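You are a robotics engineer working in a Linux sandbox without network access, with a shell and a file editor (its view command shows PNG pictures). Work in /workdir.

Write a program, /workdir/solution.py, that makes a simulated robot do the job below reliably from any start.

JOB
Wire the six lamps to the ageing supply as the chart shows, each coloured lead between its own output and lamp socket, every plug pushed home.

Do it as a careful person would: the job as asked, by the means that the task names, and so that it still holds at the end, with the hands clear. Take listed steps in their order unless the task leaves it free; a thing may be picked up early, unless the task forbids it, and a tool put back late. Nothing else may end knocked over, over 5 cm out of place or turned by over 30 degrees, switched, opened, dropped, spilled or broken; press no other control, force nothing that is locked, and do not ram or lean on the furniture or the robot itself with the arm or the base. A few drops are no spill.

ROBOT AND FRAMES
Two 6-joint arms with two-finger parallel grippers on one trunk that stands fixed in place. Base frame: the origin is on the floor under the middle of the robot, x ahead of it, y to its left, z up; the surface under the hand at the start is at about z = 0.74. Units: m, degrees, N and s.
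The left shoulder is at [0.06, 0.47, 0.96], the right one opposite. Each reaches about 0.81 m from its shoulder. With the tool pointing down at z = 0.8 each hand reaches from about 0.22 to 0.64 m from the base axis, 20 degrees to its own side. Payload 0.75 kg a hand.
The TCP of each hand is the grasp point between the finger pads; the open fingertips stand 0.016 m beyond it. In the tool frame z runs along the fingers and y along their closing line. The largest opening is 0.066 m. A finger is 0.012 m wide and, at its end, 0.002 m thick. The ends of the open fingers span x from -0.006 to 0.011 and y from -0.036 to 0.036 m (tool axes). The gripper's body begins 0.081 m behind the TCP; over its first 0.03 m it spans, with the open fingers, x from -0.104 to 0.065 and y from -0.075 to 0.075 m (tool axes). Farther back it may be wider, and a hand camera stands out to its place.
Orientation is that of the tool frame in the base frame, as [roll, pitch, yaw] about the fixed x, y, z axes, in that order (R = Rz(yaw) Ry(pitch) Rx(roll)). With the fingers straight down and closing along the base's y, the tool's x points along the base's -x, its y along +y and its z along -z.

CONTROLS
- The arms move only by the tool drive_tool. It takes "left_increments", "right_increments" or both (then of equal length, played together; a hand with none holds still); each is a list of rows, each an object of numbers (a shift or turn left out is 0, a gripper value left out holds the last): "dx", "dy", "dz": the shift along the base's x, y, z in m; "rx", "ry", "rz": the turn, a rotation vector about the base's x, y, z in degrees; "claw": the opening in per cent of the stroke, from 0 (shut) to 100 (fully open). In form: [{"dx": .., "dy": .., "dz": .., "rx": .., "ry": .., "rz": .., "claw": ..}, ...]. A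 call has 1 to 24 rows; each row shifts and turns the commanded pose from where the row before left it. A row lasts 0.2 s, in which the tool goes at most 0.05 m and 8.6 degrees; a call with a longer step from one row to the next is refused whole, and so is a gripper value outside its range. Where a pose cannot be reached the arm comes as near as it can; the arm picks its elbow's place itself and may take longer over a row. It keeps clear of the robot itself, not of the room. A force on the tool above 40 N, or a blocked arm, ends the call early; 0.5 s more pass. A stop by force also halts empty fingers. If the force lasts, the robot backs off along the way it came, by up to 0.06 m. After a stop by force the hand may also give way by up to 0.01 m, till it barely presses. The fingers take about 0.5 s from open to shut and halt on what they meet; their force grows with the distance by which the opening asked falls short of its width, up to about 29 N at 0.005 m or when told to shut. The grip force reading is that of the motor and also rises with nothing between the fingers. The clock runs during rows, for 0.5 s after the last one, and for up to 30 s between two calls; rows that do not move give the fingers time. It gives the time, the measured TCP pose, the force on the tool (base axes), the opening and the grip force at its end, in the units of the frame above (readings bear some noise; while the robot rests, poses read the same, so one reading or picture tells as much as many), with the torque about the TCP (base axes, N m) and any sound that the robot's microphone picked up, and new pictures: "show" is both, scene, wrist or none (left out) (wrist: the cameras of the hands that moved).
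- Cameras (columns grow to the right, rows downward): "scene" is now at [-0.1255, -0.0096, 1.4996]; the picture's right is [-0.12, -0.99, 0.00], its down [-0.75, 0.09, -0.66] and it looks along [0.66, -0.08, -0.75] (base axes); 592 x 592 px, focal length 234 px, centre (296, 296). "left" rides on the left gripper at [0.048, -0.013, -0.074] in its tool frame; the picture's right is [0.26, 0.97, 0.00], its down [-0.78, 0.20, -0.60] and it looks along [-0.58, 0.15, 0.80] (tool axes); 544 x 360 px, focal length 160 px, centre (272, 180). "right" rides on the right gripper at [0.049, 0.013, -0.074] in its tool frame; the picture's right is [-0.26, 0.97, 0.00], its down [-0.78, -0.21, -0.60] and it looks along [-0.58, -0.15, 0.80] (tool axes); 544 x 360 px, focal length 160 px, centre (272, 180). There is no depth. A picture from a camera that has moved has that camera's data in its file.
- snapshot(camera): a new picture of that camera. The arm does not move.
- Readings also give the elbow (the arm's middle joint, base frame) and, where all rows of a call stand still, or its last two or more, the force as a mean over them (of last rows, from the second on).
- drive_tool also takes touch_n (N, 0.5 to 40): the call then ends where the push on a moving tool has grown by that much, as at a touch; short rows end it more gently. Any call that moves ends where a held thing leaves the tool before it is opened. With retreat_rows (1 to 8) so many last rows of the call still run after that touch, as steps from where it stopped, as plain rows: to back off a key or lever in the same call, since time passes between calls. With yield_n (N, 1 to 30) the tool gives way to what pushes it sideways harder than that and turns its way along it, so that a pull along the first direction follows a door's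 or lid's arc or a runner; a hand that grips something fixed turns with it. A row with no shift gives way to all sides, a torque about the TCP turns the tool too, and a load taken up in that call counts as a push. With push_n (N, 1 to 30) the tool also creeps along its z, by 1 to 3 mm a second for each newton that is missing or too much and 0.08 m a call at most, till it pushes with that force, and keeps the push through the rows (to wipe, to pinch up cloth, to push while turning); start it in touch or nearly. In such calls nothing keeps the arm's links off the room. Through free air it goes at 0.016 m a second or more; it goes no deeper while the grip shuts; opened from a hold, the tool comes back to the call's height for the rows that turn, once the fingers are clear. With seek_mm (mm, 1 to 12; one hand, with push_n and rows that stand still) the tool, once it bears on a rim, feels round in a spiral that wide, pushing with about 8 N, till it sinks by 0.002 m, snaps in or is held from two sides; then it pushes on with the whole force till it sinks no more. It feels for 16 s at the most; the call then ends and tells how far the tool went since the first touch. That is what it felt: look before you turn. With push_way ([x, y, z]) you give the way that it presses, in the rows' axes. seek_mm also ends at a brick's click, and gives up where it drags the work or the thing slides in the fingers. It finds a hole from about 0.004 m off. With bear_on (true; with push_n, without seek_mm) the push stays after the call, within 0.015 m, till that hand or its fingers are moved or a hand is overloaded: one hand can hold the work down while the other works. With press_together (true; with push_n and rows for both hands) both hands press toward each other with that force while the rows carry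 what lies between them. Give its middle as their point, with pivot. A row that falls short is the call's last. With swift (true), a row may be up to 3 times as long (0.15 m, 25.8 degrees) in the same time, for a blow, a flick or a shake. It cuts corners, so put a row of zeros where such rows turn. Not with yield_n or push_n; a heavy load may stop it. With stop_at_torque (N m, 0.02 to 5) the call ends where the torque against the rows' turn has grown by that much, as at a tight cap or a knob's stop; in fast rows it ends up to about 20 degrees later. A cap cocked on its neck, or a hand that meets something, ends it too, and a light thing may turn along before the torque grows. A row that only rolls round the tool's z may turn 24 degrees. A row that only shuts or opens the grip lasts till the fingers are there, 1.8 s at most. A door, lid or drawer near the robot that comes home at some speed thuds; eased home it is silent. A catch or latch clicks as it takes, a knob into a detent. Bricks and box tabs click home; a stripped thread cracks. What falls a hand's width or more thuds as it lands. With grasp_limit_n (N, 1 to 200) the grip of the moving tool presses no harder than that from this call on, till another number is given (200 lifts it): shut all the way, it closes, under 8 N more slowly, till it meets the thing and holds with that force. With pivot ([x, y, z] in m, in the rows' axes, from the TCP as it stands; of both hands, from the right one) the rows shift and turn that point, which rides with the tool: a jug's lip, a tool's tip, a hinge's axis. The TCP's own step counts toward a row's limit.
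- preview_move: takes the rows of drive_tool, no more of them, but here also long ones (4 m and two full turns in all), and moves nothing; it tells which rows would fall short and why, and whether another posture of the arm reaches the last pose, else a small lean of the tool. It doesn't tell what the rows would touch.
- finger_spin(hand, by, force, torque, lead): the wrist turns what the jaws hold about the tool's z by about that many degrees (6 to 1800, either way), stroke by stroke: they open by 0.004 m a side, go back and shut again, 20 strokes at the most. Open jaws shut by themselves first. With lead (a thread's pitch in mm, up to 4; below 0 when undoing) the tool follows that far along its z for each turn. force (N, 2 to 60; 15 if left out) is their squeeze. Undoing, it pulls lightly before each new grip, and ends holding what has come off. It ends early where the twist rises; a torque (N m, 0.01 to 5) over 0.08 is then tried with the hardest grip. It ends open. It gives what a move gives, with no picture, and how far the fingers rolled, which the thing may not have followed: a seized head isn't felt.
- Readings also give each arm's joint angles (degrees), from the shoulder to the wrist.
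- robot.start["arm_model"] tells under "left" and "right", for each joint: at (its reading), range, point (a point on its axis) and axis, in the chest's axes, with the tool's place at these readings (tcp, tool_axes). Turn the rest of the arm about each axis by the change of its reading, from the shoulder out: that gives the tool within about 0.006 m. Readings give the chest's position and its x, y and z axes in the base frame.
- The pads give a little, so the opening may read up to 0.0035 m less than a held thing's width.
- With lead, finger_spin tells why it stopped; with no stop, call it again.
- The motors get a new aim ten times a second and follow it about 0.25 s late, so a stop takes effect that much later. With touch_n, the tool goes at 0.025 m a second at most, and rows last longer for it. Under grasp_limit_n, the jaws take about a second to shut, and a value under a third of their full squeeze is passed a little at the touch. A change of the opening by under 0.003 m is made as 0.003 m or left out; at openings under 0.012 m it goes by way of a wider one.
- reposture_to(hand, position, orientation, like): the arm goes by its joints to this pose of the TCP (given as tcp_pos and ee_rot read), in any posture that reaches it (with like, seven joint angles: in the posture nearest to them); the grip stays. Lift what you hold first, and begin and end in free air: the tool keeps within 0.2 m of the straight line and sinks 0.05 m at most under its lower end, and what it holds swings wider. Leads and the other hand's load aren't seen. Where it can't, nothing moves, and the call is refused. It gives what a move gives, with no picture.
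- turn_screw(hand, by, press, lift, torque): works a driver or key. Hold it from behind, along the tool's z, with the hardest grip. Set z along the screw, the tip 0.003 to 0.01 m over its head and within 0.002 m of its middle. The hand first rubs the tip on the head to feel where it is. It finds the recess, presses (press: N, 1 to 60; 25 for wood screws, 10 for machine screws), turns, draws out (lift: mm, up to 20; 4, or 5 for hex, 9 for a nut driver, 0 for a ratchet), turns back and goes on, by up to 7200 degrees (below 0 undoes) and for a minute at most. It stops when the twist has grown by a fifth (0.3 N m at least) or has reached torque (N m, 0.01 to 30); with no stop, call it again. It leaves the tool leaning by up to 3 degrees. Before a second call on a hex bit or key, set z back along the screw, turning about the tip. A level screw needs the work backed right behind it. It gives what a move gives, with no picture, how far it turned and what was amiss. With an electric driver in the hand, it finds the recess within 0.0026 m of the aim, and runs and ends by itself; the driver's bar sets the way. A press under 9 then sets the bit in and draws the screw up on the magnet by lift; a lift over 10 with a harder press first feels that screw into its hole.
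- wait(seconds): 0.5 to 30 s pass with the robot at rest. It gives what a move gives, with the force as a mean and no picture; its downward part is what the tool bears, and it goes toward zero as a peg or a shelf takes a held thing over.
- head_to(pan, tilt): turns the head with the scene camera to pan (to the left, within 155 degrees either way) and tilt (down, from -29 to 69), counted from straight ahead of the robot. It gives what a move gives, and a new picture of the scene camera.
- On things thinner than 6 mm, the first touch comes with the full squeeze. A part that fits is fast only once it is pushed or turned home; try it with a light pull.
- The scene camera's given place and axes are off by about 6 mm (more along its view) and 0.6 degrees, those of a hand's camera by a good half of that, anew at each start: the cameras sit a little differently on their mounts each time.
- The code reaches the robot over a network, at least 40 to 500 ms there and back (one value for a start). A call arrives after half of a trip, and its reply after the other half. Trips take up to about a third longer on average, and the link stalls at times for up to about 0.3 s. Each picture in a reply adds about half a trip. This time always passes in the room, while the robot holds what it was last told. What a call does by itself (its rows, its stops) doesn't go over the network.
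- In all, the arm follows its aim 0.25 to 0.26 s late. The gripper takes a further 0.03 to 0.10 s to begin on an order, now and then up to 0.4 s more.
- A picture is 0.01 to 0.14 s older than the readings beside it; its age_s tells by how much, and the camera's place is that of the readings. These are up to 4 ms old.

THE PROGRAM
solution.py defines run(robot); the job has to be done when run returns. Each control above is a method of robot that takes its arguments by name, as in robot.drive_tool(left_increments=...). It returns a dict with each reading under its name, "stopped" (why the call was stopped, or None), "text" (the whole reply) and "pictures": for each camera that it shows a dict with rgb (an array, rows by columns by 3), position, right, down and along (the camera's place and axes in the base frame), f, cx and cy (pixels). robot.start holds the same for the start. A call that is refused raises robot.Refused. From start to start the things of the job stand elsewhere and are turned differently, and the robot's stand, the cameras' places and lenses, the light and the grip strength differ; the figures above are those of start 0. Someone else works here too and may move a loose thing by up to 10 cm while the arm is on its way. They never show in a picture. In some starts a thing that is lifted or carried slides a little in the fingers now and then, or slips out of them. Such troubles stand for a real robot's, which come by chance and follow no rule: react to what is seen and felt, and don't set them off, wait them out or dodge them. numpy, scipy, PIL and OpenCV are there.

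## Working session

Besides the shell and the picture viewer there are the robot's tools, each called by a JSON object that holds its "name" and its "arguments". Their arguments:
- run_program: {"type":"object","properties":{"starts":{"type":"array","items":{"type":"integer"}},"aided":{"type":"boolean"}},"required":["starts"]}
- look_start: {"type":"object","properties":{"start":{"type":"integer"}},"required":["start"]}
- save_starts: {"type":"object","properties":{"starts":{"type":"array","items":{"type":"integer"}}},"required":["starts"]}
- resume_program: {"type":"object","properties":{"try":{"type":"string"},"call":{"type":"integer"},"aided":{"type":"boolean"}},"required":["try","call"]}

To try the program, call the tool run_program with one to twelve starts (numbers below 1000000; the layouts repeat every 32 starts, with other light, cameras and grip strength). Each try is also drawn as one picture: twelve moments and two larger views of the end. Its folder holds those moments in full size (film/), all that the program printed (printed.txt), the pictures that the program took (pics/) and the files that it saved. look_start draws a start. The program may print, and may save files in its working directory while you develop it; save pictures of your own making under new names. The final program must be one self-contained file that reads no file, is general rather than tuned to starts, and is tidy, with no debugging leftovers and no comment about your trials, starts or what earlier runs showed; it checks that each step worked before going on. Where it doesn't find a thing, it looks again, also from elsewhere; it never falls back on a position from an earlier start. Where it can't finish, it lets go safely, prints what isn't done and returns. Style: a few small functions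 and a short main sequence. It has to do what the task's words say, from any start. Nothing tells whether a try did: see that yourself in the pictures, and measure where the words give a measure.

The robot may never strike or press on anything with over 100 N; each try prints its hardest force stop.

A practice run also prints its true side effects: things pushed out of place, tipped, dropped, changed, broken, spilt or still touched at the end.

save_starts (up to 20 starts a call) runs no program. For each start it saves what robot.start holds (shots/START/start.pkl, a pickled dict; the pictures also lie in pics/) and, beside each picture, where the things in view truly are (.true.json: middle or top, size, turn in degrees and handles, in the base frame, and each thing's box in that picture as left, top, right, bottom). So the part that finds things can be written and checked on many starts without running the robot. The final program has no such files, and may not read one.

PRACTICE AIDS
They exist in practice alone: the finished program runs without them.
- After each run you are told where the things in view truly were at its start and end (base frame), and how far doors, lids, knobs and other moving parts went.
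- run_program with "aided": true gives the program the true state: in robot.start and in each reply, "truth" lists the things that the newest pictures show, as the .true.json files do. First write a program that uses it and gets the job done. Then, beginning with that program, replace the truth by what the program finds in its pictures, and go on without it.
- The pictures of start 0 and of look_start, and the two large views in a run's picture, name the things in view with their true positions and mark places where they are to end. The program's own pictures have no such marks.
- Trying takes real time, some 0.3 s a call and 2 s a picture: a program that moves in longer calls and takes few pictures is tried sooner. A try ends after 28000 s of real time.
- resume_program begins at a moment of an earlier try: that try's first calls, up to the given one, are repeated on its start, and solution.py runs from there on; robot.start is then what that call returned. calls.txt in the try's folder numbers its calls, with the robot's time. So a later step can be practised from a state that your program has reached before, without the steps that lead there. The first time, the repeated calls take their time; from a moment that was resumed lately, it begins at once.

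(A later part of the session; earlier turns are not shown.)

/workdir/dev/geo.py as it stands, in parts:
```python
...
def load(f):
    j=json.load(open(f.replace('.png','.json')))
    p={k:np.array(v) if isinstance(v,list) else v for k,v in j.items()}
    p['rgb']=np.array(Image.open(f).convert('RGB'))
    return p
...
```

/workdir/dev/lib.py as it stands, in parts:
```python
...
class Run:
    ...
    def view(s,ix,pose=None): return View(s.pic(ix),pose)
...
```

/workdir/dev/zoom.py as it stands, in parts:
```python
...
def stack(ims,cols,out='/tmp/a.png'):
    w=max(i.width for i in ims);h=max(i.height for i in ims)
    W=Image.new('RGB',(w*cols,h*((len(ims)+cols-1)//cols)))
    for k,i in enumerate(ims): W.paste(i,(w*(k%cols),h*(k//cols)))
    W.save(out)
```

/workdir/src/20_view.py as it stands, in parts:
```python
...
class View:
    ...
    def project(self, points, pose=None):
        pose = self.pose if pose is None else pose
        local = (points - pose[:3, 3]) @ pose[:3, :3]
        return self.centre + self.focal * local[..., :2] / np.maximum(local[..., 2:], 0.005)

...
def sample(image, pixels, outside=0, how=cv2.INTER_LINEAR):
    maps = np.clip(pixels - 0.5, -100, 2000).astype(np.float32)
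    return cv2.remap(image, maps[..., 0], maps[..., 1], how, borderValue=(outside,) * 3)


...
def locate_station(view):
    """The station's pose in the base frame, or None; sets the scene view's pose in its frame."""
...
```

```bash
cd /workdir && cat src/60_grip.py src/70_handle.py
```

```text
# ---------------------------------------------------------------- choosing grips

TILT = 27


def grip_pose(thing, style, floor):
    """The tool astride the thing's origin, with its fingertips at the floor's height."""
    swivel, tilt, lean = style
    tool = tool_pose(thing[:3, 3], heading_of(thing) + swivel, tilt, lean)
    lowest = apply(tool, fingers_at(14 * MM))[:, 2].min()
    return tool @ frame((0, 0, (floor - lowest) / tool[2, 2]))


def plug_grip(plug, style, high=False):
    """A grip on a plug; a high one keeps the fingertips above the cables."""
    return grip_pose(plug @ PINCH, style, max(middle_of(plug)[2] - 6.5 * MM, 5.5 * MM if high else 1.5 * MM))


def awkwardness(style):
    swivel, tilt, lean = style
    return abs((swivel + 90) % 180 - 90) / 12 + abs(tilt - TILT) / 16 + (lean / 12) ** 2 + (swivel > 90) / 2


STYLES = sorted(itertools.product((0, 15, -15, 30, -30, 180, 165, 195, 150, 210), (TILT, 34, 21, 10, 0, -12),
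                                  (0, 10, -10, 20, -20)), key=awkwardness)
DIRECT_STYLES = [style for style in STYLES if style[0] < 90 and style[1] > 20]
HELD = np.linalg.inv(plug_grip(lying(0, 0, 0), STYLES[0])) @ lying(0, 0, 0)
SEAT_TURNS = sorted(itertools.product((0, 10, -10, 20, -20, 30, -30), (0, 3, -3, 6, -6)),
                    key=lambda turn: abs(turn[0]) + 5 * abs(turn[1]))


def can_grip(cell, arm, tool):
    return all(cell.fits(arm, shifted(tool, z=z)) for z in (0, 0.05))


def choose_seat(cell, arm, socket, held, turns=SEAT_TURNS):
    """The plug's seat, rolled and a little pitched so that the hand fits there, or None."""
    for roll, pitch in turns:
        seat = seat_of(socket, roll) @ turned("y", pitch)
        tool = seat @ np.linalg.inv(held)
        if cell.fits(arm, tool, margin=2 * MM, but=socket) and arm.reach(shifted(tool, -0.05)) is not None:
            return seat
    return None


def direct_grips(cell, plug, socket, styles=DIRECT_STYLES):
    """For each arm that can take the plug straight to the socket: cost, arm and style."""
    for arm in cell.arms:
        seats = {}
        for tilt in {style[1] for style in styles}:
            held = np.linalg.inv(plug_grip(lying(0, 0, 0), (0, tilt, 0))) @ lying(0, 0, 0)
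            seats[tilt] = choose_seat(cell, arm, socket, held, [turn for turn in SEAT_TURNS if not turn[1]])
        for style in styles:
            if seats[style[1]] is not None and can_grip(cell, arm, plug_grip(plug, style)):
                yield awkwardness(style) + 3 * abs(seats[style[1]][2, 1]), arm, style
                break


def choose_grip(cell, plug, socket):
    """The cheapest grip as cost, arm, style and whether it serves for plugging in; or None."""
    options = [(*option, True) for option in direct_grips(cell, plug, socket)]
    for arm in cell.arms if not options or min(option[0] for option in options) > 4 else ():
        style = next((style for style in STYLES if can_grip(cell, arm, plug_grip(plug, style))), None)
        if style is not None:
            options.append((4 + awkwardness(style), arm, style, False))
    return min(options, key=lambda option: option[0], default=None)


# ---------------------------------------------------------------- handling plugs

FINGERTIP = np.array([2.5 * MM, 0, 12 * MM])
PIN_TIP = np.array([PIN, 0, 0])


def close_on(arm, tool, least, most):
    """Sink onto a grip pose and shut the fingers; checks the width of what they hold."""
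    left = arm.creep(apply(tool, FINGERTIP), 2, 5, FINGERTIP)
    if abs(left[2]) < 3.5 * MM and np.linalg.norm(left) < 6 * MM:
        arm.grip(0)
    say("closed", left * 1000, arm.opening, arm.force)  #DEV
    if not least < arm.opening < most:
        raise Trouble(f"the fingers hold {arm.opening / MM:.0f} mm")


def release(arm):
    arm.grip(OPENING)
    arm.move(arm.pose @ frame((0, 0, -0.012)), shifted(arm.pose, -0.01, 0, 0.035), stride=0.012)


def hover_over(cell, colour, plug, socket):
    """Bring a hand over a plug, following it if it lies elsewhere by then."""
    for _ in range(3):
        choice = choose_grip(cell, plug, socket)
        if choice is None:
            raise Trouble(f"there is no room to grip the {colour} plug")
        _, arm, style, direct = choice
        say("pick", arm.name, style, direct, pm(plug))  #DEV
        cell.go(arm, shifted(plug_grip(plug, style), z=0.05))
        arm.grip(OPENING)
        view = hide_plugged(cell, cell.look(arm))
        before, plug = plug, sight_plug(view, colour, plug)
        if distance(before, plug) < 0.025 and before[:3, 0] @ plug[:3, 0] > 0.9 \
                and can_grip(cell, arm, plug_grip(plug, style)):
            return arm, style, direct, plug, cable_beside(view, plug)
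    raise Trouble(f"the {colour} plug could not be approached")


def pick_plug(cell, colour, plug, socket):
    """Take a plug off the bench. Returns the arm, the plug's pose on it and if it can go straight in."""
    arm, style, direct, plug, high = hover_over(cell, colour, plug, socket)
    arm.move(shifted(plug_grip(plug, style), z=0.022))
    before, plug = plug, sight_plug(hide_plugged(cell, cell.look(arm)), colour, plug)
    if distance(before, plug) > 0.012:
        raise Trouble(f"the {colour} plug has moved")
    say("high", high)  #DEV
    close_on(arm, plug_grip(plug, style, high or cell.failures[colour] % 2), 10 * MM, 18.5 * MM)
    pinch = apply(np.linalg.inv(arm.pose), apply(plug, PINCH[:3, 3])) * [1, 0, 1]
    along = unit(arm.pose[:3, :3].T @ plug[:3, 0] * [1, 0, 1])
    across = np.array([0, -np.sign(along[0]), 0])
    held = frame(pinch, np.c_[along, across, np.cross(along, across)]) @ np.linalg.inv(PINCH)
    arm.move(shifted(arm.pose, z=0.05))
    held, sure = sight_held(cell, arm, colour, held)
    return arm, held, direct and sure


def lay_down(cell, arm, colour, held, socket, scene):
    """Lay the held plug on a free spot from which it can be taken straight to the socket."""
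    spots = np.array(list(itertools.product(np.arange(-0.2, -0.09, 0.02), np.arange(-0.46, 0.47, 0.03),
                                            (0, 30, -30, 60, -60))))
    places = np.c_[spots[:, :2], 0 * spots[:, 0]]
    around = MM * np.array([(x, y, 0) for x in range(-24, 25, 4) for y in range(-24, 25, 4)])
    cost = (8 * sample(clutter(scene), scene.project(places[:, None] + around)).mean(1)
            + 2 * np.linalg.norm(places - middle_of(arm.pose @ held), axis=1)
            + 2 * np.abs(places[:, 1] - SOCKET_Y[socket]) + np.abs(spots[:, 2]) / 150)
    for name in (name for name in cell.plugged if cell.plugged[name] == colour):
        cost[np.hypot(places[:, 0], places[:, 1] - SOCKET_Y[name]) > 0.36] = np.inf
    order = [k for k in np.argsort(cost) if cost[k] < np.inf]
    for easy, k in itertools.product((DIRECT_STYLES[:4], None), order):
        plug = lying(*spots[k]) @ np.linalg.inv(PINCH)
        tool = plug @ np.linalg.inv(held)
        tool = shifted(tool, z=max(2 * MM - apply(tool, fingers_at(14 * MM))[:, 2].min(), 1.5 * MM))
        if can_grip(cell, arm, tool) and (easy is None or any(direct_grips(cell, plug, socket, easy))):
            say("lay down", spots[k], easy is None)  #DEV
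            cell.go(arm, shifted(tool, z=0.05))
            arm.move(shifted(tool, z=0.015))
            arm.creep(tool[:3, 3], 2, 2)
            return release(arm)
    raise Trouble(f"there is no spot for the {colour} plug")


def push(arm, held):
    """Push the plug along its socket with rising force; tells whether it snapped home."""
    tip = apply(held, PIN_TIP)
    force, more, step, snapped = 0, 3, 2 * MM, False
    for _ in range(16):
        before = apply(arm.pose, tip)[0]
        arm.nudge((step, 0, 0), more, tip)
        force, depth = force + more, apply(arm.pose, tip)[0]
        say("push", force, pm(arm.pose @ held), arm.force, arm.reply.get("heard", ""))  #DEV
        if snapped or np.linalg.norm(arm.force) > 34:
            break
        snapped = "snap" in arm.reply.get("heard", "")
        step = np.clip(depth - before, 0, 3 * MM)
        more = 3 * (step < MM and not snapped)
        if more and force >= (9 if depth < 2.5 * MM else 18):
            break
    return snapped or "snap" in arm.reply.get("heard", ""), force


def ease_off(arm, held, force):
    arm.nudge((-2 * MM, 0, 0), -force, apply(held, PIN_TIP))


def touching(arm, held):
    """The hold, corrected along the line of sight so that the pin's tip lies on the panel."""
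    plug = arm.pose @ held
    tip = apply(plug, PIN_TIP)
    ray = (tip - arm.camera()[:3, 3]) * [1, 0, 1]
    say("touch", tip * 1000, ray / ray[0])  #DEV
    return np.linalg.inv(arm.pose) @ shifted(plug, *ray / ray[0] * np.clip(-tip[0], -3 * MM, 3 * MM))


def plug_in(cell, arm, colour, held, socket):
    """Bring the held plug to its socket and push it home. Returns the hold if that did not work."""
    mouth = seat_of(socket)[:3, 3]
    seat = choose_seat(cell, arm, socket, held)
    if seat is None:
        return held
    cell.go(arm, shifted(seat, -0.08, 0, 0.02) @ np.linalg.inv(held))
    for _ in range(5):
        held, sure = sight_held(cell, arm, colour, held)
        seat = choose_seat(cell, arm, socket, held)
        if not sure or seat is None:
            break
        arm.move(shifted(seat, -0.045) @ np.linalg.inv(held))
        arm.creep(mouth - [0.022, 0, 0], 0, 2, apply(held, PIN_TIP))
        held, sure = sight_held(cell, arm, colour, held)
        if sure and (arm.pose @ held)[:3, 0] @ seat[:3, 0] > np.cos(np.radians(4)):
            left = arm.creep(mouth - [4 * MM, 0, 0], 0, 4, apply(held, PIN_TIP))
            for x in (3 * MM, 2 * MM):
                if np.linalg.norm(left[1:]) > 0.6 * MM:
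                    left = arm.creep(mouth - [x, 0, 0], 0, 1, apply(held, PIN_TIP))
            snapped, force = push(arm, held)
            if snapped:
                cell.plugged[socket] = colour
                ease_off(arm, held, force)
                return release(arm)
            held, sure = sight_held(cell, arm, colour, held)
            if sure and apply(arm.pose @ held, PIN_TIP)[0] < 3 * MM:
                held = touching(arm, held)
            ease_off(arm, held, force)
        arm.move(shifted(arm.pose, -0.065 - (arm.pose @ held)[0, 3]), stride=0.015)
    cell.failures[colour] += 1
    return held


def let_go(cell):
    """Set down whatever is held, open the fingers and rise clear."""
    for arm in cell.arms:
        try:
            tip = apply(arm.pose, fingers_at(14 * MM))[:, 2].min()
            if 2 * MM < arm.opening < 19 * MM and 8 * MM < tip < 0.15:
                back = min(0, -0.1 - arm.pose[0, 3])
                arm.move(shifted(arm.pose, back), shifted(arm.pose, back, 0, 8 * MM - tip), stride=0.015)
            if tip < 0.15:
                release(arm)
        except Trouble:
            arm.grip(OPENING)
```

```bash
cd /workdir && cat src/80_tug.py src/90_job.py dev/hook.py dev/lib.py dev/sumr.py dev/seg.sh dev/show.py
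```

```text
# ---------------------------------------------------------------- tugging a lead

CABLE_STYLES = [style for style in STYLES if abs(style[2]) <= 10 and awkwardness(style) < 3.5]


def cable_grips(view, colour, plug):
    """Poses along the cable behind a plug, each with its length from the plug and its clutter."""
    x, y = np.meshgrid(np.arange(-0.3, 0, 2 * MM), np.arange(-0.62, 0.62, 2 * MM), indexing="ij")
    places = np.stack([x, y, 0 * x + CABLE_Z], -1)
    amounts = {name: sample(colourness(view, name, strict=True) * (1 - view.hidden), view.project(places))
               for name in HUES}
    own = amounts.pop(colour)
    others = np.max(list(amounts.values()), 0)
    crowded = cv2.blur(others, (13, 13))
    passable = cv2.dilate((own > 0.2).astype(np.uint8), np.ones((5, 5)))
    reached = (np.linalg.norm(places - middle_of(plug), axis=-1) < 15 * MM).astype(np.uint8)
    for step in range(1, 46):
        front = cv2.dilate(reached, cv2.getStructuringElement(cv2.MORPH_ELLIPSE, (7, 7))) * passable > reached
        reached[front] = 1
        if step > 5 and own[front].max(initial=0) > 0.3:
            place = places[front][own[front].argmax()]
            near = (np.linalg.norm(places - place, axis=-1) < 14 * MM) * own
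            sizes, ways = np.linalg.eigh(np.cov(places[near > 0][:, :2].T, aweights=near[near > 0] ** 2))
            if sizes[1] > 3 * sizes[0]:
                heading = np.degrees(np.arctan2(ways[1, 1], ways[0, 1]))
                yield frame(place) @ turned("z", heading), 6 * MM * step, crowded[front][own[front].argmax()]


def choose_cable_grip(cell, colour, plug):
    """Look at the cable behind a plug. Returns an arm, a pose on the cable, a style and the length to the plug."""
    y = apply(plug, (-0.11, 0, 0))[1]
    arm = min(cell.arms, key=lambda arm: abs(apply(arm.base, arm.pivots[1])[1] - y))
    cell.go(arm, cell.near(arm, (np.clip(middle_of(plug)[0] - 0.08, -0.22, -0.11), y, 0.18), tilt=10))
    arm.grip(FULL_OPENING)
    options = []
    for cable, length, crowded in cable_grips(cell.look(arm), colour, plug):
        for arm in cell.arms:
            style = next((style for style in CABLE_STYLES if can_grip(cell, arm, grip_pose(cable, style, 0))), None)
            if style is not None:
                options.append((10 * length + 30 * crowded + awkwardness(style), arm, cable, style, length))
    if not options:
        raise Trouble(f"there is no room to grip the {colour} cable")
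    return min(options, key=lambda option: option[0])[1:]


def tug(cell, colour, plug):
    """Draw a plug that cannot be gripped into the open by its cable."""
    arm, cable, style, length = choose_cable_grip(cell, colour, plug)
    say("tug", arm.name, pm(cable), style, length)  #DEV
    cell.go(arm, shifted(grip_pose(cable, style, 0), z=0.05))
    arm.grip(OPENING)
    view = cell.look(arm)
    offsets = MM * np.array([[(x, y, 0) for x in range(-6, 7, 2)] for y in range(-12, 13)])
    seen = sample(colourness(view, colour, strict=True), view.project(apply(cable, offsets))).mean(1)
    if seen.max() < 0.3:
        raise Trouble(f"the {colour} cable is not there")
    cable = cable @ frame(offsets[np.convolve(seen, np.ones(3), "same").argmax(), 3])
    arm.move(shifted(grip_pose(cable, style, 0), z=0.02))
    close_on(arm, grip_pose(cable, style, 0), 1.5 * MM, 9.5 * MM)
    start, middle = arm.pose, middle_of(plug)
    wanted = np.array([-0.13, np.clip(middle[1], -0.4, 0.4), 0])
    shifts = np.array([(x, y, 0) for x in np.arange(-0.24, -0.05, 0.02) - start[0, 3]
                       for y in np.arange(-0.16, 0.17, 0.02)])
    ends = cable[:3, 3] + shifts
    drawn = ends + unit(middle - ends) * np.minimum(np.linalg.norm(middle - ends, axis=1), length + 0.015)[:, None]
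    cost = (np.linalg.norm((drawn - wanted) * [1, 0.25, 0], axis=1) + 0.1 * np.linalg.norm(shifts, axis=1)
            + (np.linalg.norm(drawn - middle, axis=1) < 0.05))
    for name in (name for name in cell.plugged if cell.plugged[name] == colour):
        cost += 2 * (np.hypot(ends[:, 0], ends[:, 1] - SOCKET_Y[name]) > 0.42 - length)
    shift = next((shifts[k] for k in np.argsort(cost) if can_grip(cell, arm, shifted(start, *shifts[k]))), None)
    say("tug by", shift)  #DEV
    if shift is not None:
        arm.move(shifted(start, z=0.02), shifted(start, *shift[:2], 0.02), shifted(start, *shift[:2], 0.005), stride=0.02)
    release(arm)


# ---------------------------------------------------------------- the job

def fill_socket(cell, colour, socket):
    """One go at getting a plug of this lead into the socket, or at least nearer to that."""
    scene = cell.survey()
    plugs = find_plugs(cell, colour, scene)
    failures = cell.failures[colour]
    plug = plugs[failures // 2 % len(plugs)]
    if failures % 5 == 4 or choose_grip(cell, plug, socket) is None:
        tug(cell, colour, plug)
        cell.failures[colour] += failures % 5 == 4
        return
    arm, held, direct = pick_plug(cell, colour, plug, socket)
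    if direct:
        held = plug_in(cell, arm, colour, held, socket)
    if socket in cell.plugged:
        seated_depth(cell.look(arm), colour, socket)
    else:
        lay_down(cell, arm, colour, held, socket, scene)


def wire(cell, colour, socket):
    for attempt in range(6):
        if socket in cell.plugged:
            return
        say("=====", colour, socket, attempt, cell.failures[colour])  #DEV
        try:
            fill_socket(cell, colour, socket)
        except Trouble as trouble:
            print(f"{colour} lead, socket {socket}: {trouble}")
            say("TROUBLE", trouble)  #DEV
            cell.failures[colour] += 1
            let_go(cell)


def run(robot):
    cell = Cell(robot)
    find_station(cell)
    for arm in cell.arms:
        calibrate_arm(cell, arm)
    for colour, sockets in 2 * (("yellow", "2A"), ("white", "5F"), ("red", "1B"), ("orange", "6E"), ("blue", "4C"), ("green", "3D")):
        for socket in sockets:
            wire(cell, colour, socket)
    cell.survey()
    print("missing", [s for s in SOCKET_Y if s not in cell.plugged])

# ---- development logging
np.set_printoptions(precision=1, suppress=True, linewidth=200)
import pickle as _pickle, traceback as _tb, time as _time
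_LOG = []
_NOTES = []
_COUNT = {}
class _Spy:
    def __init__(s, robot):
        s._r = robot; s.Refused = robot.Refused; s.start = robot.start; s._keep('start', {}, robot.start)
    def _keep(s, name, kw, r):
        k = {a: b for a, b in r.items() if a != 'pictures'}
        k['pictures'] = {}
        for c, p in (r.get('pictures') or {}).items():
            _COUNT[c] = _COUNT.get(c, -1) + 1
            p['index'] = (c, _COUNT[c]); _COUNT['last'] = p['index']
            k['pictures'][c] = {a: b for a, b in p.items() if a != 'rgb'}
        _LOG.append((name, kw, k))
    def __getattr__(s, name):
        f = getattr(s._r, name)
        def call(**kw):
            r = f(**kw); s._keep(name, kw, r); return r
        return call
def say(*a):
    with np.printoptions(precision=2, suppress=True, linewidth=200):
        print(f'[{len(_LOG) - 1}]', *a, file=_OUT, flush=True)
_OUT = open('dev.txt', 'w')
def pm(p): return np.round(np.r_[p[:3, 3] * 1000, np.degrees(rotvec(p[:3, :3]))], 1)
def note(kind, *a):
    if kind == 'calibrate':
        arm, view, expected, shows, found, good = a
        g = gap(expected, view.pose)
        say('cal', arm.name, _COUNT['last'][1], shows.sum(), found.sum(), good, g[:3] * 1000, np.degrees(g[3:]))
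        _NOTES.append((kind, _COUNT['last'], dict(pose=view.pose, expected=expected, shows=shows, found=found, tool=arm.pose, q=arm.q, mount=arm.mount, opening=arm.opening)))
    else:
        _NOTES.append((kind, _COUNT['last'], a[0]))
_run = run
def run(robot):
    spy = _Spy(robot)
    try:
        _run(spy)
    except Exception:
        _tb.print_exc(file=__import__('sys').stdout)
    finally:
        _pickle.dump((_LOG, _NOTES), open('log.pkl', 'wb'))
import sys, glob, pickle, numpy as np
from PIL import Image
sys.path.insert(0,'/workdir/dev')
from zoom import zoom, stack
np.set_printoptions(precision=2,suppress=True,linewidth=180)
exec(''.join(open(f).read() for f in sorted(glob.glob('/workdir/src/*.py'))))
def note(*a): pass
def say(*a): pass
def pm(p): return np.round(np.r_[p[:3, 3] * 1000, np.degrees(rotvec(p[:3, :3]))], 1)
class Run:
    def __init__(s,n):
        n,_,st=str(n).partition('.')
        s.dir=glob.glob(f'/workdir/runs/{int(n):03d}_start{st or "*"}')[0]
        s.log,s.notes=pickle.load(open(s.dir+'/log.pkl','rb'))
        s.files={c:sorted(glob.glob(f'{s.dir}/pics/*_{c}.png'),key=lambda f:int(f.split('/')[-1].split('_')[0])) for c in ('left','right','scene')}
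        s.pics={p['index']:p for _,_,r in s.log for p in r['pictures'].values()}
        s.call={p['index']:i for i,(_,_,r) in enumerate(s.log) for p in r['pictures'].values()}
    def pic(s,ix):
        p=dict(s.pics[ix]); p['rgb']=np.array(Image.open(s.files[ix[0]][ix[1]]).convert('RGB')); return p
    def view(s,ix,pose=None): return View(s.pic(ix),pose)
def dots(view,pix,ok=None,sc=3,box=None,flip=True,rad=1.3,gamma=1):
    rgb=(255*(view.rgb/255)**gamma).astype('u1')
    im=cv2.resize(rgb,None,fx=sc,fy=sc,interpolation=cv2.INTER_CUBIC)
    ok=np.ones(len(pix),bool) if ok is None else ok
    for (u,v),o in zip(pix,ok):
        if abs(u)<1e4 and abs(v)<1e4: cv2.circle(im,(int(u*sc*16-8),int(v*sc*16-8)),int(rad*16),(0,255,0) if o else (255,0,255),-1,cv2.LINE_AA,4)
    im=Image.fromarray(im)
    if box: im=im.crop([int(b*sc) for b in box])
    return im.rotate(180) if flip else im
class FakeRobot:
    def __init__(s,R):
        s.start=dict(R.log[0][2]); s.start['pictures']={c:R.pic((c,0)) for c in R.log[0][2]['pictures']}
def joint_moves(R,name):
    """per drive call: index, q before, commanded dq, actual dq"""
    a=Arm(FakeRobot(R),name,R.log[0][2]); out=[]
    for i,(n,kw,r) in enumerate(R.log[1:],1):
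        q0=a.q.copy()
        if name+'_tcp_pos' in r: a.read(r)
        rows=kw.get(name+'_increments')
        if rows:
            p=a.chain(q0)[0]; q=q0
            for w in rows:
                st=np.array([w.get(k,0) for k in ROW_KEYS],float); st[3:]=np.radians(st[3:]); p=nudged(p,st); q=a.solve(p,q)[0]
            out.append((i,np.degrees(q0),np.degrees(q-q0),np.degrees(a.q-q0),len(rows)))
    return out
"""sumr.py RUN : one line of events per start"""
import sys,glob,pickle,re,numpy as np
SY=dict(zip("123456ABCDEF",[125,75,25,-25,-75,-125,414.4,320.2,226.1,-226.1,-320.2,-414.4]))
CH=dict(zip("123456BADCFE",2*["red","yellow","green","blue","white","orange"]))
n,_,st=sys.argv[1].partition('.')
for d in sorted(glob.glob(f'/workdir/runs/{int(n):03d}_start{st or "*"}')):
    try: log,notes=pickle.load(open(d+'/log.pkl','rb'))
    except Exception as e: print(d,'no log'); continue
    ev=[]
    for l in open(d+'/dev.txt'):
        m=re.match(r'\[(\d+)\] (\S+) ?(.*)',l)
        if not m: continue
        i,k,r=int(m[1]),m[2],m[3]
        if k=='=====':
            p=r.split(); ev.append((i,f'| {p[0][0]}{p[1]}' if p[2]=='0' else ';'))
        elif k=='TROUBLE': ev.append((i,f'T{i}:'+' '.join(w for w in r.split() if w not in('the','plug','there','was','is','in') and w not in CH.values())[:22].replace(' ','_')))
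        elif k=='touch': ev.append((i,f'miss{i}'))
        elif k=='lay': ev.append((i,f'lay{i}'))
        elif k=='tug' and not r.startswith('by'): ev.append((i,f'tug{i}'))
        elif k=='high' and r=='True': ev.append((i,'hi'))
        elif k=='closed':
            w=float(r.split(']')[1].split()[0])*1000
            if w>13: ev.append((i,f'w{w:.0f}'))
        elif k=='seated':
            x=float(r.split('[')[1].split()[0]); s=float(r.split()[-1])
            if x<-1.2 or s<0.6: ev.append((i,f'seat{i}{r[0]}({x},{s})'))
        elif k=='EVENT': ev.append((i,f'{r}@{i}'))
    ev+=[(i,f'POP{i}') for i,(_,_,r) in enumerate(log) if 'pop' in r.get('heard','')]
    ev+=[(i,f'{r["heard"]}{i}') for i,(_,_,r) in enumerate(log) if r.get('heard','snap') not in('snap','pop')]
    ev.sort(key=lambda e:e[0])
    print(d.split('_')[-1],len(log),'calls:',' '.join(e for _,e in ev))
#!/bin/bash
# seg.sh RUN START from to [exclude regex]
f=$(ls -d /workdir/runs/$(printf %03d $1)_start$2)/dev.txt
awk -v a=$3 -v b=$4 '{n=substr($1,2)+0; if(n>=a&&n<=b)print}' $f | grep -Ev "${5:- cal | creep}" | sed 's/  */ /g; s/\[ /[/g' | cut -c1-190
"""show.py RUN cols scale [first last] : hand pictures with the plug fits drawn"""
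from lib import *
from PIL import ImageDraw
R=Run(sys.argv[1]); cols=int(sys.argv[2]); sc=float(sys.argv[3]); lo,hi=int(sys.argv[4]),int(sys.argv[5])
box=[int(b) for b in sys.argv[6].split(',')] if len(sys.argv)>6 else (0,0,544,360)
ims=[]
for ix,call in sorted(R.call.items(),key=lambda t:t[1]):
    if not lo<=call<=hi or ix[0]=='scene': continue
    v=R.view(ix); px=[np.zeros((0,2))]; ok=[np.zeros(0,bool)]; txt=f'{call} {ix}'
    for kind,i,d in R.notes:
        if i!=ix: continue
        if kind=='fit':
            v.pose=d['pose']; p=v.project(apply(d['plug'],np.r_[plug_outline(v,d['plug'])[0],[[PIN,0,0]]])); px.append(p); ok.append(np.ones(len(p),bool)); txt+=f" {d['colour']} {d['share']:.2f}"
        if kind=='calibrate':
            p=v.project(FRONT_POINTS[d['shows']],d['pose']); px.append(p); ok.append(d['found'][d['shows']])
    im=dots(v,np.vstack(px),np.concatenate(ok),sc=sc,box=box,rad=0.4*sc**.7); ImageDraw.Draw(im).text((3,3),txt,fill=(255,255,0)); ims.append(im)
stack(ims,cols); print(len(ims))
```

```bash
cd /workdir && python3 dev/sumr.py 18; ls runs/018_start1; cat runs/018_start1/printed.txt | head -30
```

```text
start1 707 calls: | y2 | yA | w5 | wF seat191F(-1.6,0.96) | r1 hi seat2291(-1.3,0.94) | rB hi | o6 | oE T330:no_loose_found ; T357:no_loose_found ; T384:no_loose_found ; T391:no_lies ; T418:no_loose_found ; T445:no_loose_found | b4 | bC | g3 | gD | oE tug631 POP642 ; T657:no_lies ; seat704E(-1.4,0.93)
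start13 685 calls: | y2 hi | yA hi | w5 tug106 ; seat1585(-2.2,0.89) | wF hi | r1 | rB miss295 miss312 miss328 miss345 miss362 lay364 ; | o6 | oE T470:stopped_row_1_(right_h POP472 ; | b4 lay526 ; | bC | g3 | gD
start14 1195 calls: | y2 | yA | w5 POP132 seat1525(-1.6,0.94) | wF lay167 ; | r1 hi lay229 ; thud, thud236 T260:no_loose_found ; T287:no_loose_found ; T314:no_loose_found ; T341:no_loose_found ; T368:no_loose_found | rB T395:no_loose_found ; T422:no_loose_found ; T449:no_loose_found ; T476:no_loose_found ; T503:no_loose_found ; T530:no_loose_found | o6 lay550 ; seat5966(-1.6,0.94) | oE T601:no_lies ; T608:no_lies ; T635:no_loose_found ; T642:no_lies ; tug649 T660:fingers_hold_0_mm ; miss694 seat717E(-1.4,0.9) | b4 | bC | g3 | gD | r1 T893:no_loose_found ; T920:no_loose_found ; T947:no_loose_found ; T974:no_loose_found ; T1001:no_loose_found ; T1028:no_loose_found | rB T1055:no_loose_found ; T1082:no_loose_found ; T1109:no_loose_found ; T1136:no_loose_found ; T1163:no_loose_found ; T1190:no_loose_found
start23 836 calls: | y2 w13 | yA | w5 | wF miss171 | r1 seat2321(-1.7,0.96) | rB | o6 | oE lay321 ; T333:no_lies ; T340:no_lies ; T367:no_loose_found ; T374:no_lies ; tug381 T384:cable_not | b4 | bC hi | g3 T494:stopped_row_2_(right_h POP495 ; | gD w24 T566:fingers_hold_24_mm ; T593:no_loose_found ; hi miss635 miss653 miss670 miss688 lay690 ; tug701 ; seat753D(-1.7,0.92) | oE T758:no_lies ; T785:no_loose_found ; T792:no_lies ; T799:no_lies ; tug806 T809:cable_not ; T831:no_lies
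start29 788 calls: | y2 | yA seat99A(-1.4,0.93) | w5 | wF miss166 | r1 seat2331(-1.6,0.89) | rB miss290 lay293 ; seat338B(-1.3,0.69) | o6 T371:stopped_row_2_(left_ha ; T409:stopped_row_1_(right_h POP410 ; | oE miss499 miss517 miss535 miss553 miss570 lay572 ; miss609 | b4 | bC | g3 POP745 seat7473(0.0,0.0) | gD
start30 867 calls: | y2 T27:no_room_to_grip_cable ; T32:no_room_to_grip_cable ; seat822(-1.6,0.94) | yA w24 T105:fingers_hold_24_mm ; | w5 lay166 ; miss203 | wF | r1 seat3061(-1.4,0.95) | rB | o6 miss374 miss393 miss411 miss428 miss445 lay447 ; miss485 T491:has_slipped_out ; | oE lay559 POP560 pop, pop560 ; hi w25 T592:fingers_hold_25_mm ; hi w23 T606:fingers_hold_23_mm ; tug613 ; | b4 | bC | g3 | gD
calls.txt
dev.txt
film
film.png
log.pkl
pics
printed.txt
solution.py
orange lead, socket E: no loose orange plug was found
orange lead, socket E: no loose orange plug was found
orange lead, socket E: no loose orange plug was found
orange lead, socket E: no orange plug lies there
orange lead, socket E: no loose orange plug was found
orange lead, socket E: no loose orange plug was found
orange lead, socket E: no orange plug lies there
missing []
```

View /workdir/runs/018_start14/film.png

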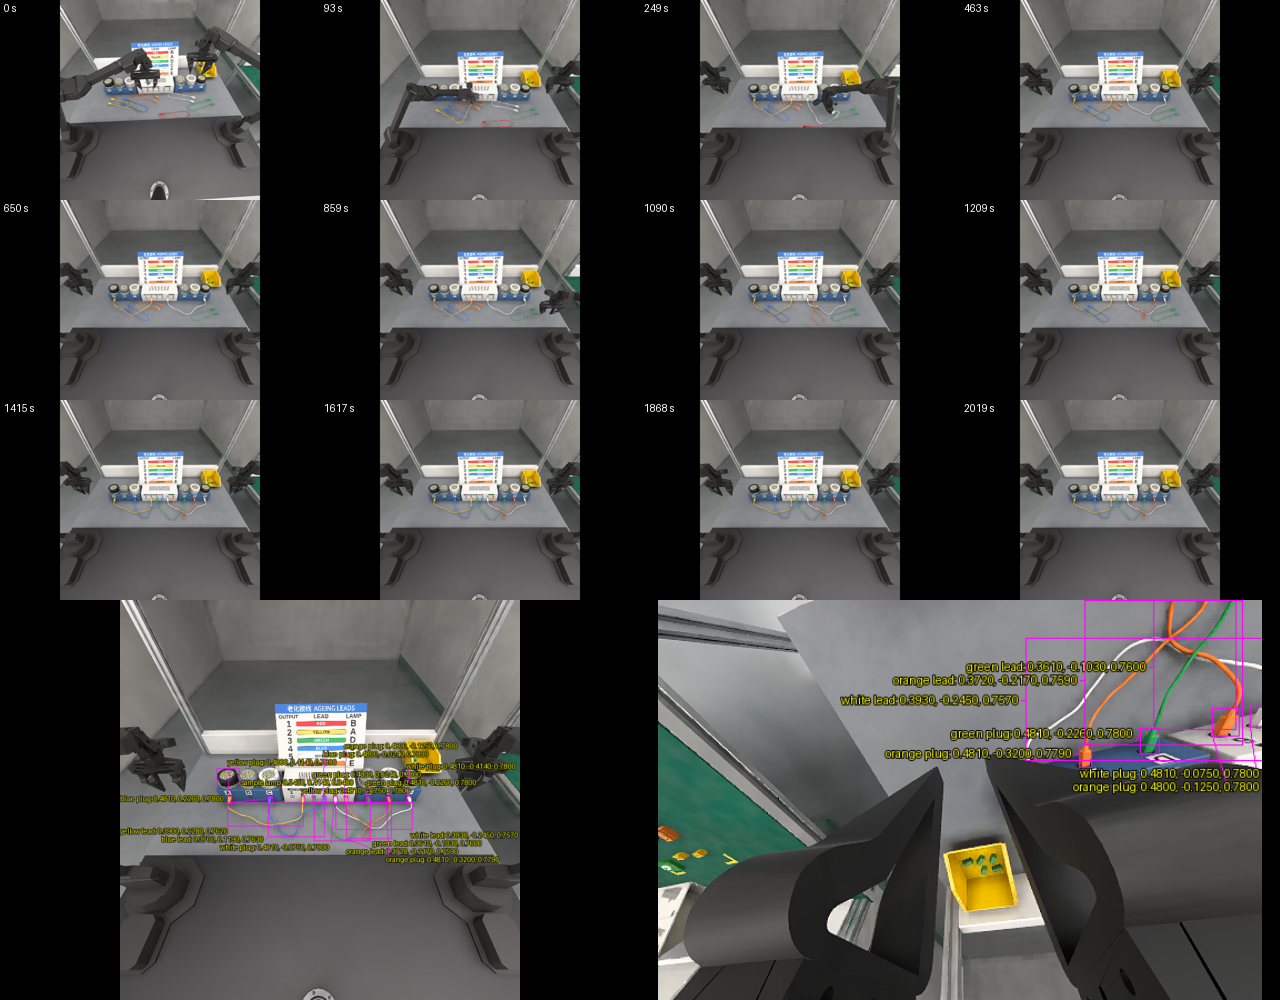

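```bash
cd /workdir && dev/seg.sh 18 14 95 240 ' cal | creep| push' ; cat dev/t11.py; cat dev/zoom.py
```

```text
[96] seated A [-0.3 0.4 0.2 18.1 -0.5 0.8] 0.93
[96] ===== white 5 0 0
[98] found white 1.23[-119 -336 -112] 1.18[-73 -358 -112] 0.71[-51 -116 67] 0.61[-77 -176 -112]
[98] pick right (15, 21, 10) True [-73. -358. 6.5 -0. -0. -112.5]
[101] sight 0.87[-77.2 -355.3 8.5 4.1 -1.4 -115.2]
[103] sight 0.84[-77.7 -354.1 9.6 2.3 1.5 -116.1]
[103] high False
[109] closed [0.51 0.68 -0.28] 0.0122 [-5.6 -3.6 6.7]
[111] held [-0.5 0.1 0.7 -3.1 -4.3 -0.7] 0.86 at [-75.4 -353.7 56.6 5.6 -4.6 -100.3]
[113] held [-0.6 0.1 0.5 -4. -4. -1.1] 0.83 at [-77.8 -77.6 54.8 -0.9 1.7 -0.5]
[117] held [-0.6 0.1 0.8 -4.1 -5.3 -0.9] 0.77 at [-32.6 -75.3 40.9 -0.1 -1.8 0.6]
[130] held [-0.5 0.1 1.3 -3.7 -6.8 -1. ] 0.92 at [-6.3 -74.3 41.2 0. -3.3 0.5]
[133] held [-0.5 0.9 0.8 -2.5 -5. 1. ] 0.87 at [-67.9 -76.6 35. 1.5 -1.7 2.3]
[137] held [-0.5 1. 0.9 -2. -5.8 1.3] 0.88 at [-30.6 -75.8 40.2 0.8 -0.9 0.3]
[152] seated 5 [-1.6 0. 0.4 3.9 -0.9 -0.2] 0.94
[152] ===== white F 0 0
[154] found white 1.26[-109 -283 -60] 0.69[-202 -62 165] 0.69[-132 -70 172] 0.69[-211 -143 127]
[154] pick right (0, 27, 0) True [-109.5 -283.3 6.5 0. 0. -60. ]
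[157] sight 0.72[-113.3 -279.4 4.5 -11.4 13.4 -58.3]
[159] sight 0.76[-124.2 -263.3 4.3 17.6 6.8 119.6] 0.60[-128.1 -253.7 8.8 15.1 13.2 118.6]
[159] high False
[165] closed [0.95 -0.49 -0.54] 0.0118 [0.1 2. 5.4]
[167] held [-45.4 1.1 1.6 5.7 2. 177.4] 0.64 at [-132.5 -256.1 56. 4.7 -0.3 117.7]
[167] lay down [-0.2 -0.22 0. ] False
[174] ===== white F 1 0
[177] found white 1.16[-168 -199 75] 0.82[-35 -80 0] 0.73[-186 -93 -172] 0.73[-194 -261 -120]
[177] pick right (0, 27, 0) True [-168.6 -199.4 6.5 0. 0. 75. ]
[180] sight 0.82[-172.8 -194.7 6.4 9.4 7.4 78. ]
[182] sight 0.89[-173.3 -197.3 9.1 14.6 9.1 78.6]
[182] high False
[188] closed [-1.25 -1.19 -0.77] 0.0118 [-2.3 -2.2 3.1]
[190] held [-1.7 0.1 -0.1 -0.4 0.6 0.6] 0.77 at [-174.6 -197.1 55.2 -0.8 -0.2 78.9]
[193] held [-1.9 0.2 0.3 0.4 -3. 1.1] 0.85 at [-78.9 -414. 61.3 -10.3 -3. 0.7]
[197] held [-1.8 0.1 0.4 1.1 -3.9 1. ] 0.86 at [-31.5 -414.4 39.9 -9.3 -0.9 -0.2]
[214] seated F [0. 0.6 0.3 -1.7 -0.6 -0.4] 0.88
[214] ===== red 1 0 0
[216] found red 1.16[-264 -25 90] 0.46[-270 -211 -90] 0.44[-262 -88 -82] 0.41[-273 -141 97]
[216] pick right (0, 27, 10) False [-264. -25. 6.5 0. 0. 90. ]
[219] sight 0.93[-263.6 -23.2 7.5 -0.6 -6.3 87.6] 0.92[-280.4 -29.3 7.4 1.5 -2.6 70.6]
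[221] sight 0.92[-262.8 -24.4 7.7 -4.1 -6.7 87.1]
[221] high True
[227] closed [0.82 0.54 1.05] 0.0122 [-3.3 -6. 4.9]
[229] held [3.2 0.7 -1.9 -0.7 -0.3 1.2] 0.87 at [-262.7 -24.5 56.7 7.2 7.8 88.3]
[229] lay down [-0.14 0.05 0. ] False
[235] ===== red 1 1 0
[237] found red
[240] sweep left 0.1
from lib import *
ST=pickle.load(open('stations.pkl','rb')); ims=[]
for n in map(int,sys.argv[1:]):
    st=pickle.load(open(f'/workdir/shots/{n}/start.pkl','rb'))
    v=View(st['pictures']['scene'],ST[n][1])
    y,x=np.meshgrid(np.arange(.72,-.72,-.0017),np.arange(.05,-.38,-.0017))
    im=sample(v.rgb,v.project(np.stack([x,y,0*x],-1)),how=cv2.INTER_CUBIC).clip(0,255).astype('u1')
    for X in (0,-.29): im[int((.05-X)/.0017),::4]=(255,0,0)
    for Y in (.62,-.62): im[::4,int((.72-Y)/.0017)]=(255,0,0)
    cv2.putText(im,f'{n} {ST[n][0][0,3]:.3f} {ST[n][0][1,3]:.3f}',(5,15),0,.5,(255,255,0)); ims.append(Image.fromarray(im))
stack(ims,2)
from PIL import Image, ImageDraw
import numpy as np
def zoom(f,box,sc,gamma=1,grid=20):
    im=Image.open(f).convert('RGB') if isinstance(f,str) else Image.fromarray(f)
    im=im.crop(box).resize((int((box[2]-box[0])*sc),int((box[3]-box[1])*sc)),Image.BICUBIC)
    if gamma!=1: im=Image.fromarray((255*(np.array(im)/255)**gamma).astype('u1'))
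    d=ImageDraw.Draw(im)
    if grid:
      for x in range((box[0]//grid+1)*grid,box[2],grid):
        d.text(((x-box[0])*sc+2,0),str(x),fill=(255,0,0))
        for y in range((box[1]//grid+1)*grid,box[3],grid):
            X,Y=(x-box[0])*sc,(y-box[1])*sc; d.line((X-2,Y,X+2,Y),fill=(255,0,0)); d.line((X,Y-2,X,Y+2),fill=(255,0,0))
      for y in range((box[1]//grid+1)*grid,box[3],grid): d.text((0,(y-box[1])*sc-5),str(y),fill=(255,0,0))
    return im
def stack(ims,cols,out='/tmp/a.png'):
    w=max(i.width for i in ims);h=max(i.height for i in ims)
    W=Image.new('RGB',(w*cols,h*((len(ims)+cols-1)//cols)))
    for k,i in enumerate(ims): W.paste(i,(w*(k%cols),h*(k//cols)))
    W.save(out)
```

```bash
cd /workdir && cat > dev/scn.py <<'EOF'
"""scn.py RUN.start cols call call ... : rectified scene pictures nearest to (at or after) these calls, with true plugs"""
from lib import *
ST=pickle.load(open('stations.pkl','rb'))
R=Run(sys.argv[1]); cols=int(sys.argv[2]); ims=[]
sc=sorted((c,ix) for ix,c in R.call.items() if ix[0]=='scene')
station=[d for k,_,d in R.notes if k=='station'][0]
v0=R.view(sc[1][1]); locate_station(v0)
res=0.0017 if cols>1 else 0.0011
for c in map(int,sys.argv[3:]):
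    call,ix=next(((a,b) for a,b in sc if a>=c),sc[-1])
    v=R.view(ix,v0.pose)
    y,x=np.meshgrid(np.arange(.6,-.6,-res),np.arange(.09,-.33,-res))
    im=sample(v.rgb,v.project(np.stack([x,y,0*x],-1)),how=cv2.INTER_CUBIC).clip(0,255).astype('u1')
    for X in (0,-.1,-.2,-.3): im[int((.09-X)/res),::12]=(255,0,0)
    cv2.putText(im,f'{call}',(5,15),0,.5,(255,255,0)); ims.append(Image.fromarray(im))
stack(ims,cols)
EOF
cd dev && python3 scn.py 18.14 2 20 97 152 174 214 235; cd ..; dev/seg.sh 18 14 117 152 ' cal '; python3 - <<'EOF'
import pickle
log,notes=pickle.load(open('/workdir/runs/018_start14/log.pkl','rb'))
print([(i,r.get('heard')) for i,(_,_,r) in enumerate(log) if 'heard' in r][:12])
print(log[216][2].get('truth')[:3] if log[216][2].get('truth') else None)
EOF
```

```text
[117] held [-0.6 0.1 0.8 -4.1 -5.3 -0.9] 0.77 at [-32.6 -75.3 40.9 -0.1 -1.8 0.6]
[118] creep [-13.25 0.68 0.81]
[119] creep [-8.63 1.19 -0.18]
[120] creep [-4.24 0.9 -0.23]
[121] creep [-0.89 1.75 0.3 ]
[122] creep [0.72 0.26 0.7 ]
[123] creep [-0.27 0.47 0.69]
[124] push 3 [-10. -75. 40.4 -0.4 -1.8 1. ] [-11.2 -9.3 3.7] 
[125] push 3 [-9.3 -74.9 40.3 -0.4 -1.7 0.9] [-15.2 -11.4 4.8] 
[126] push 6 [-7.9 -74.9 40.2 -0.5 -1.6 1. ] [-15.2 -7.8 4.1] 
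[127] push 6 [-7.7 -74.8 40.3 -0.4 -1.7 0.9] [-16.2 -9.2 4.7] 
[128] push 9 [-7. -74.3 40.3 -0.4 -1.7 0.8] [-23.9 -13.7 7.4] 
[129] push 12 [-6.2 -74. 40.3 -0.4 -1.7 0.7] [-30.8 -16. 9. ] 
[130] held [-0.5 0.1 1.3 -3.7 -6.8 -1. ] 0.92 at [-6.3 -74.3 41.2 0. -3.3 0.5]
[133] held [-0.5 0.9 0.8 -2.5 -5. 1. ] 0.87 at [-67.9 -76.6 35. 1.5 -1.7 2.3]
[135] creep [-7.37 -0.82 1.77]
[136] creep [1.69 -0.43 -0.02]
[137] held [-0.5 1. 0.9 -2. -5.8 1.3] 0.88 at [-30.6 -75.8 40.2 0.8 -0.9 0.3]
[138] creep [-13.85 0.54 -0.26]
[139] creep [-8.29 -0.27 -0.31]
[140] creep [-5.24 0.61 -0.38]
[141] creep [0.71 0.02 0.03]
[142] push 3 [-10.5 -74.4 41.3 0.4 -0.8 0.5] [-13.1 -9.7 3. ] 
[143] push 3 [-9.9 -74.3 41.1 0.3 -0.7 0.4] [-13.9 -12. 4.1] 
[144] push 6 [-8.6 -74.2 41.1 0.3 -0.7 0.5] [-15.4 -9.5 4.3] 
[145] push 6 [-8.3 -74.2 41.1 0.3 -0.7 0.5] [-16.5 -9.6 4.6] 
[146] push 9 [-7.1 -73.7 41.2 0.3 -0.8 0.5] [-24.1 -14.2 4.4] 
[147] push 9 [-3.5 -73.9 41.3 0.2 -1. 0.8] [-17.2 -8.5 3.3] snap
[148] push 9 [-3.1 -73.8 41.3 0.2 -0.9 0.9] [-22. -12.5 2.7] 
[152] seated 5 [-1.6 0. 0.4 3.9 -0.9 -0.2] 0.94
[152] ===== white F 0 0
[(55, 'snap'), (91, 'snap'), (131, 'snap'), (132, 'pop'), (147, 'snap'), (209, 'snap'), (236, 'thud, thud'), (591, 'snap'), (712, 'snap'), (751, 'snap'), (788, 'snap'), (825, 'snap')]
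[{'name': 'red lead', 'centre': [0.198, -0.169, 0.741], 'corners': [[0.168, -0.256, 0.739], [0.203, -0.264, 0.743], [0.225, -0.059, 0.746], [0.199, -0.064, 0.747]], 'top_z': 0.747}, {'name': 'red plug', 'centre': [0.226, -0.033, 0.746], 'size': [0.013, 0.013, 0.038], 'yaw': -7.0, 'tilt': 90, 'foot_top_z': [0.74, 0.753]}, {'name': 'yellow lead', 'centre': [0.384, 0.243, 0.76], 'corners': [[0.42, 0.401, 0.775], [0.412, 0.092, 0.771], [0.454, 0.075, 0.78], [0.454, 0.414, 0.781]], 'top_z': 0.781}]
```

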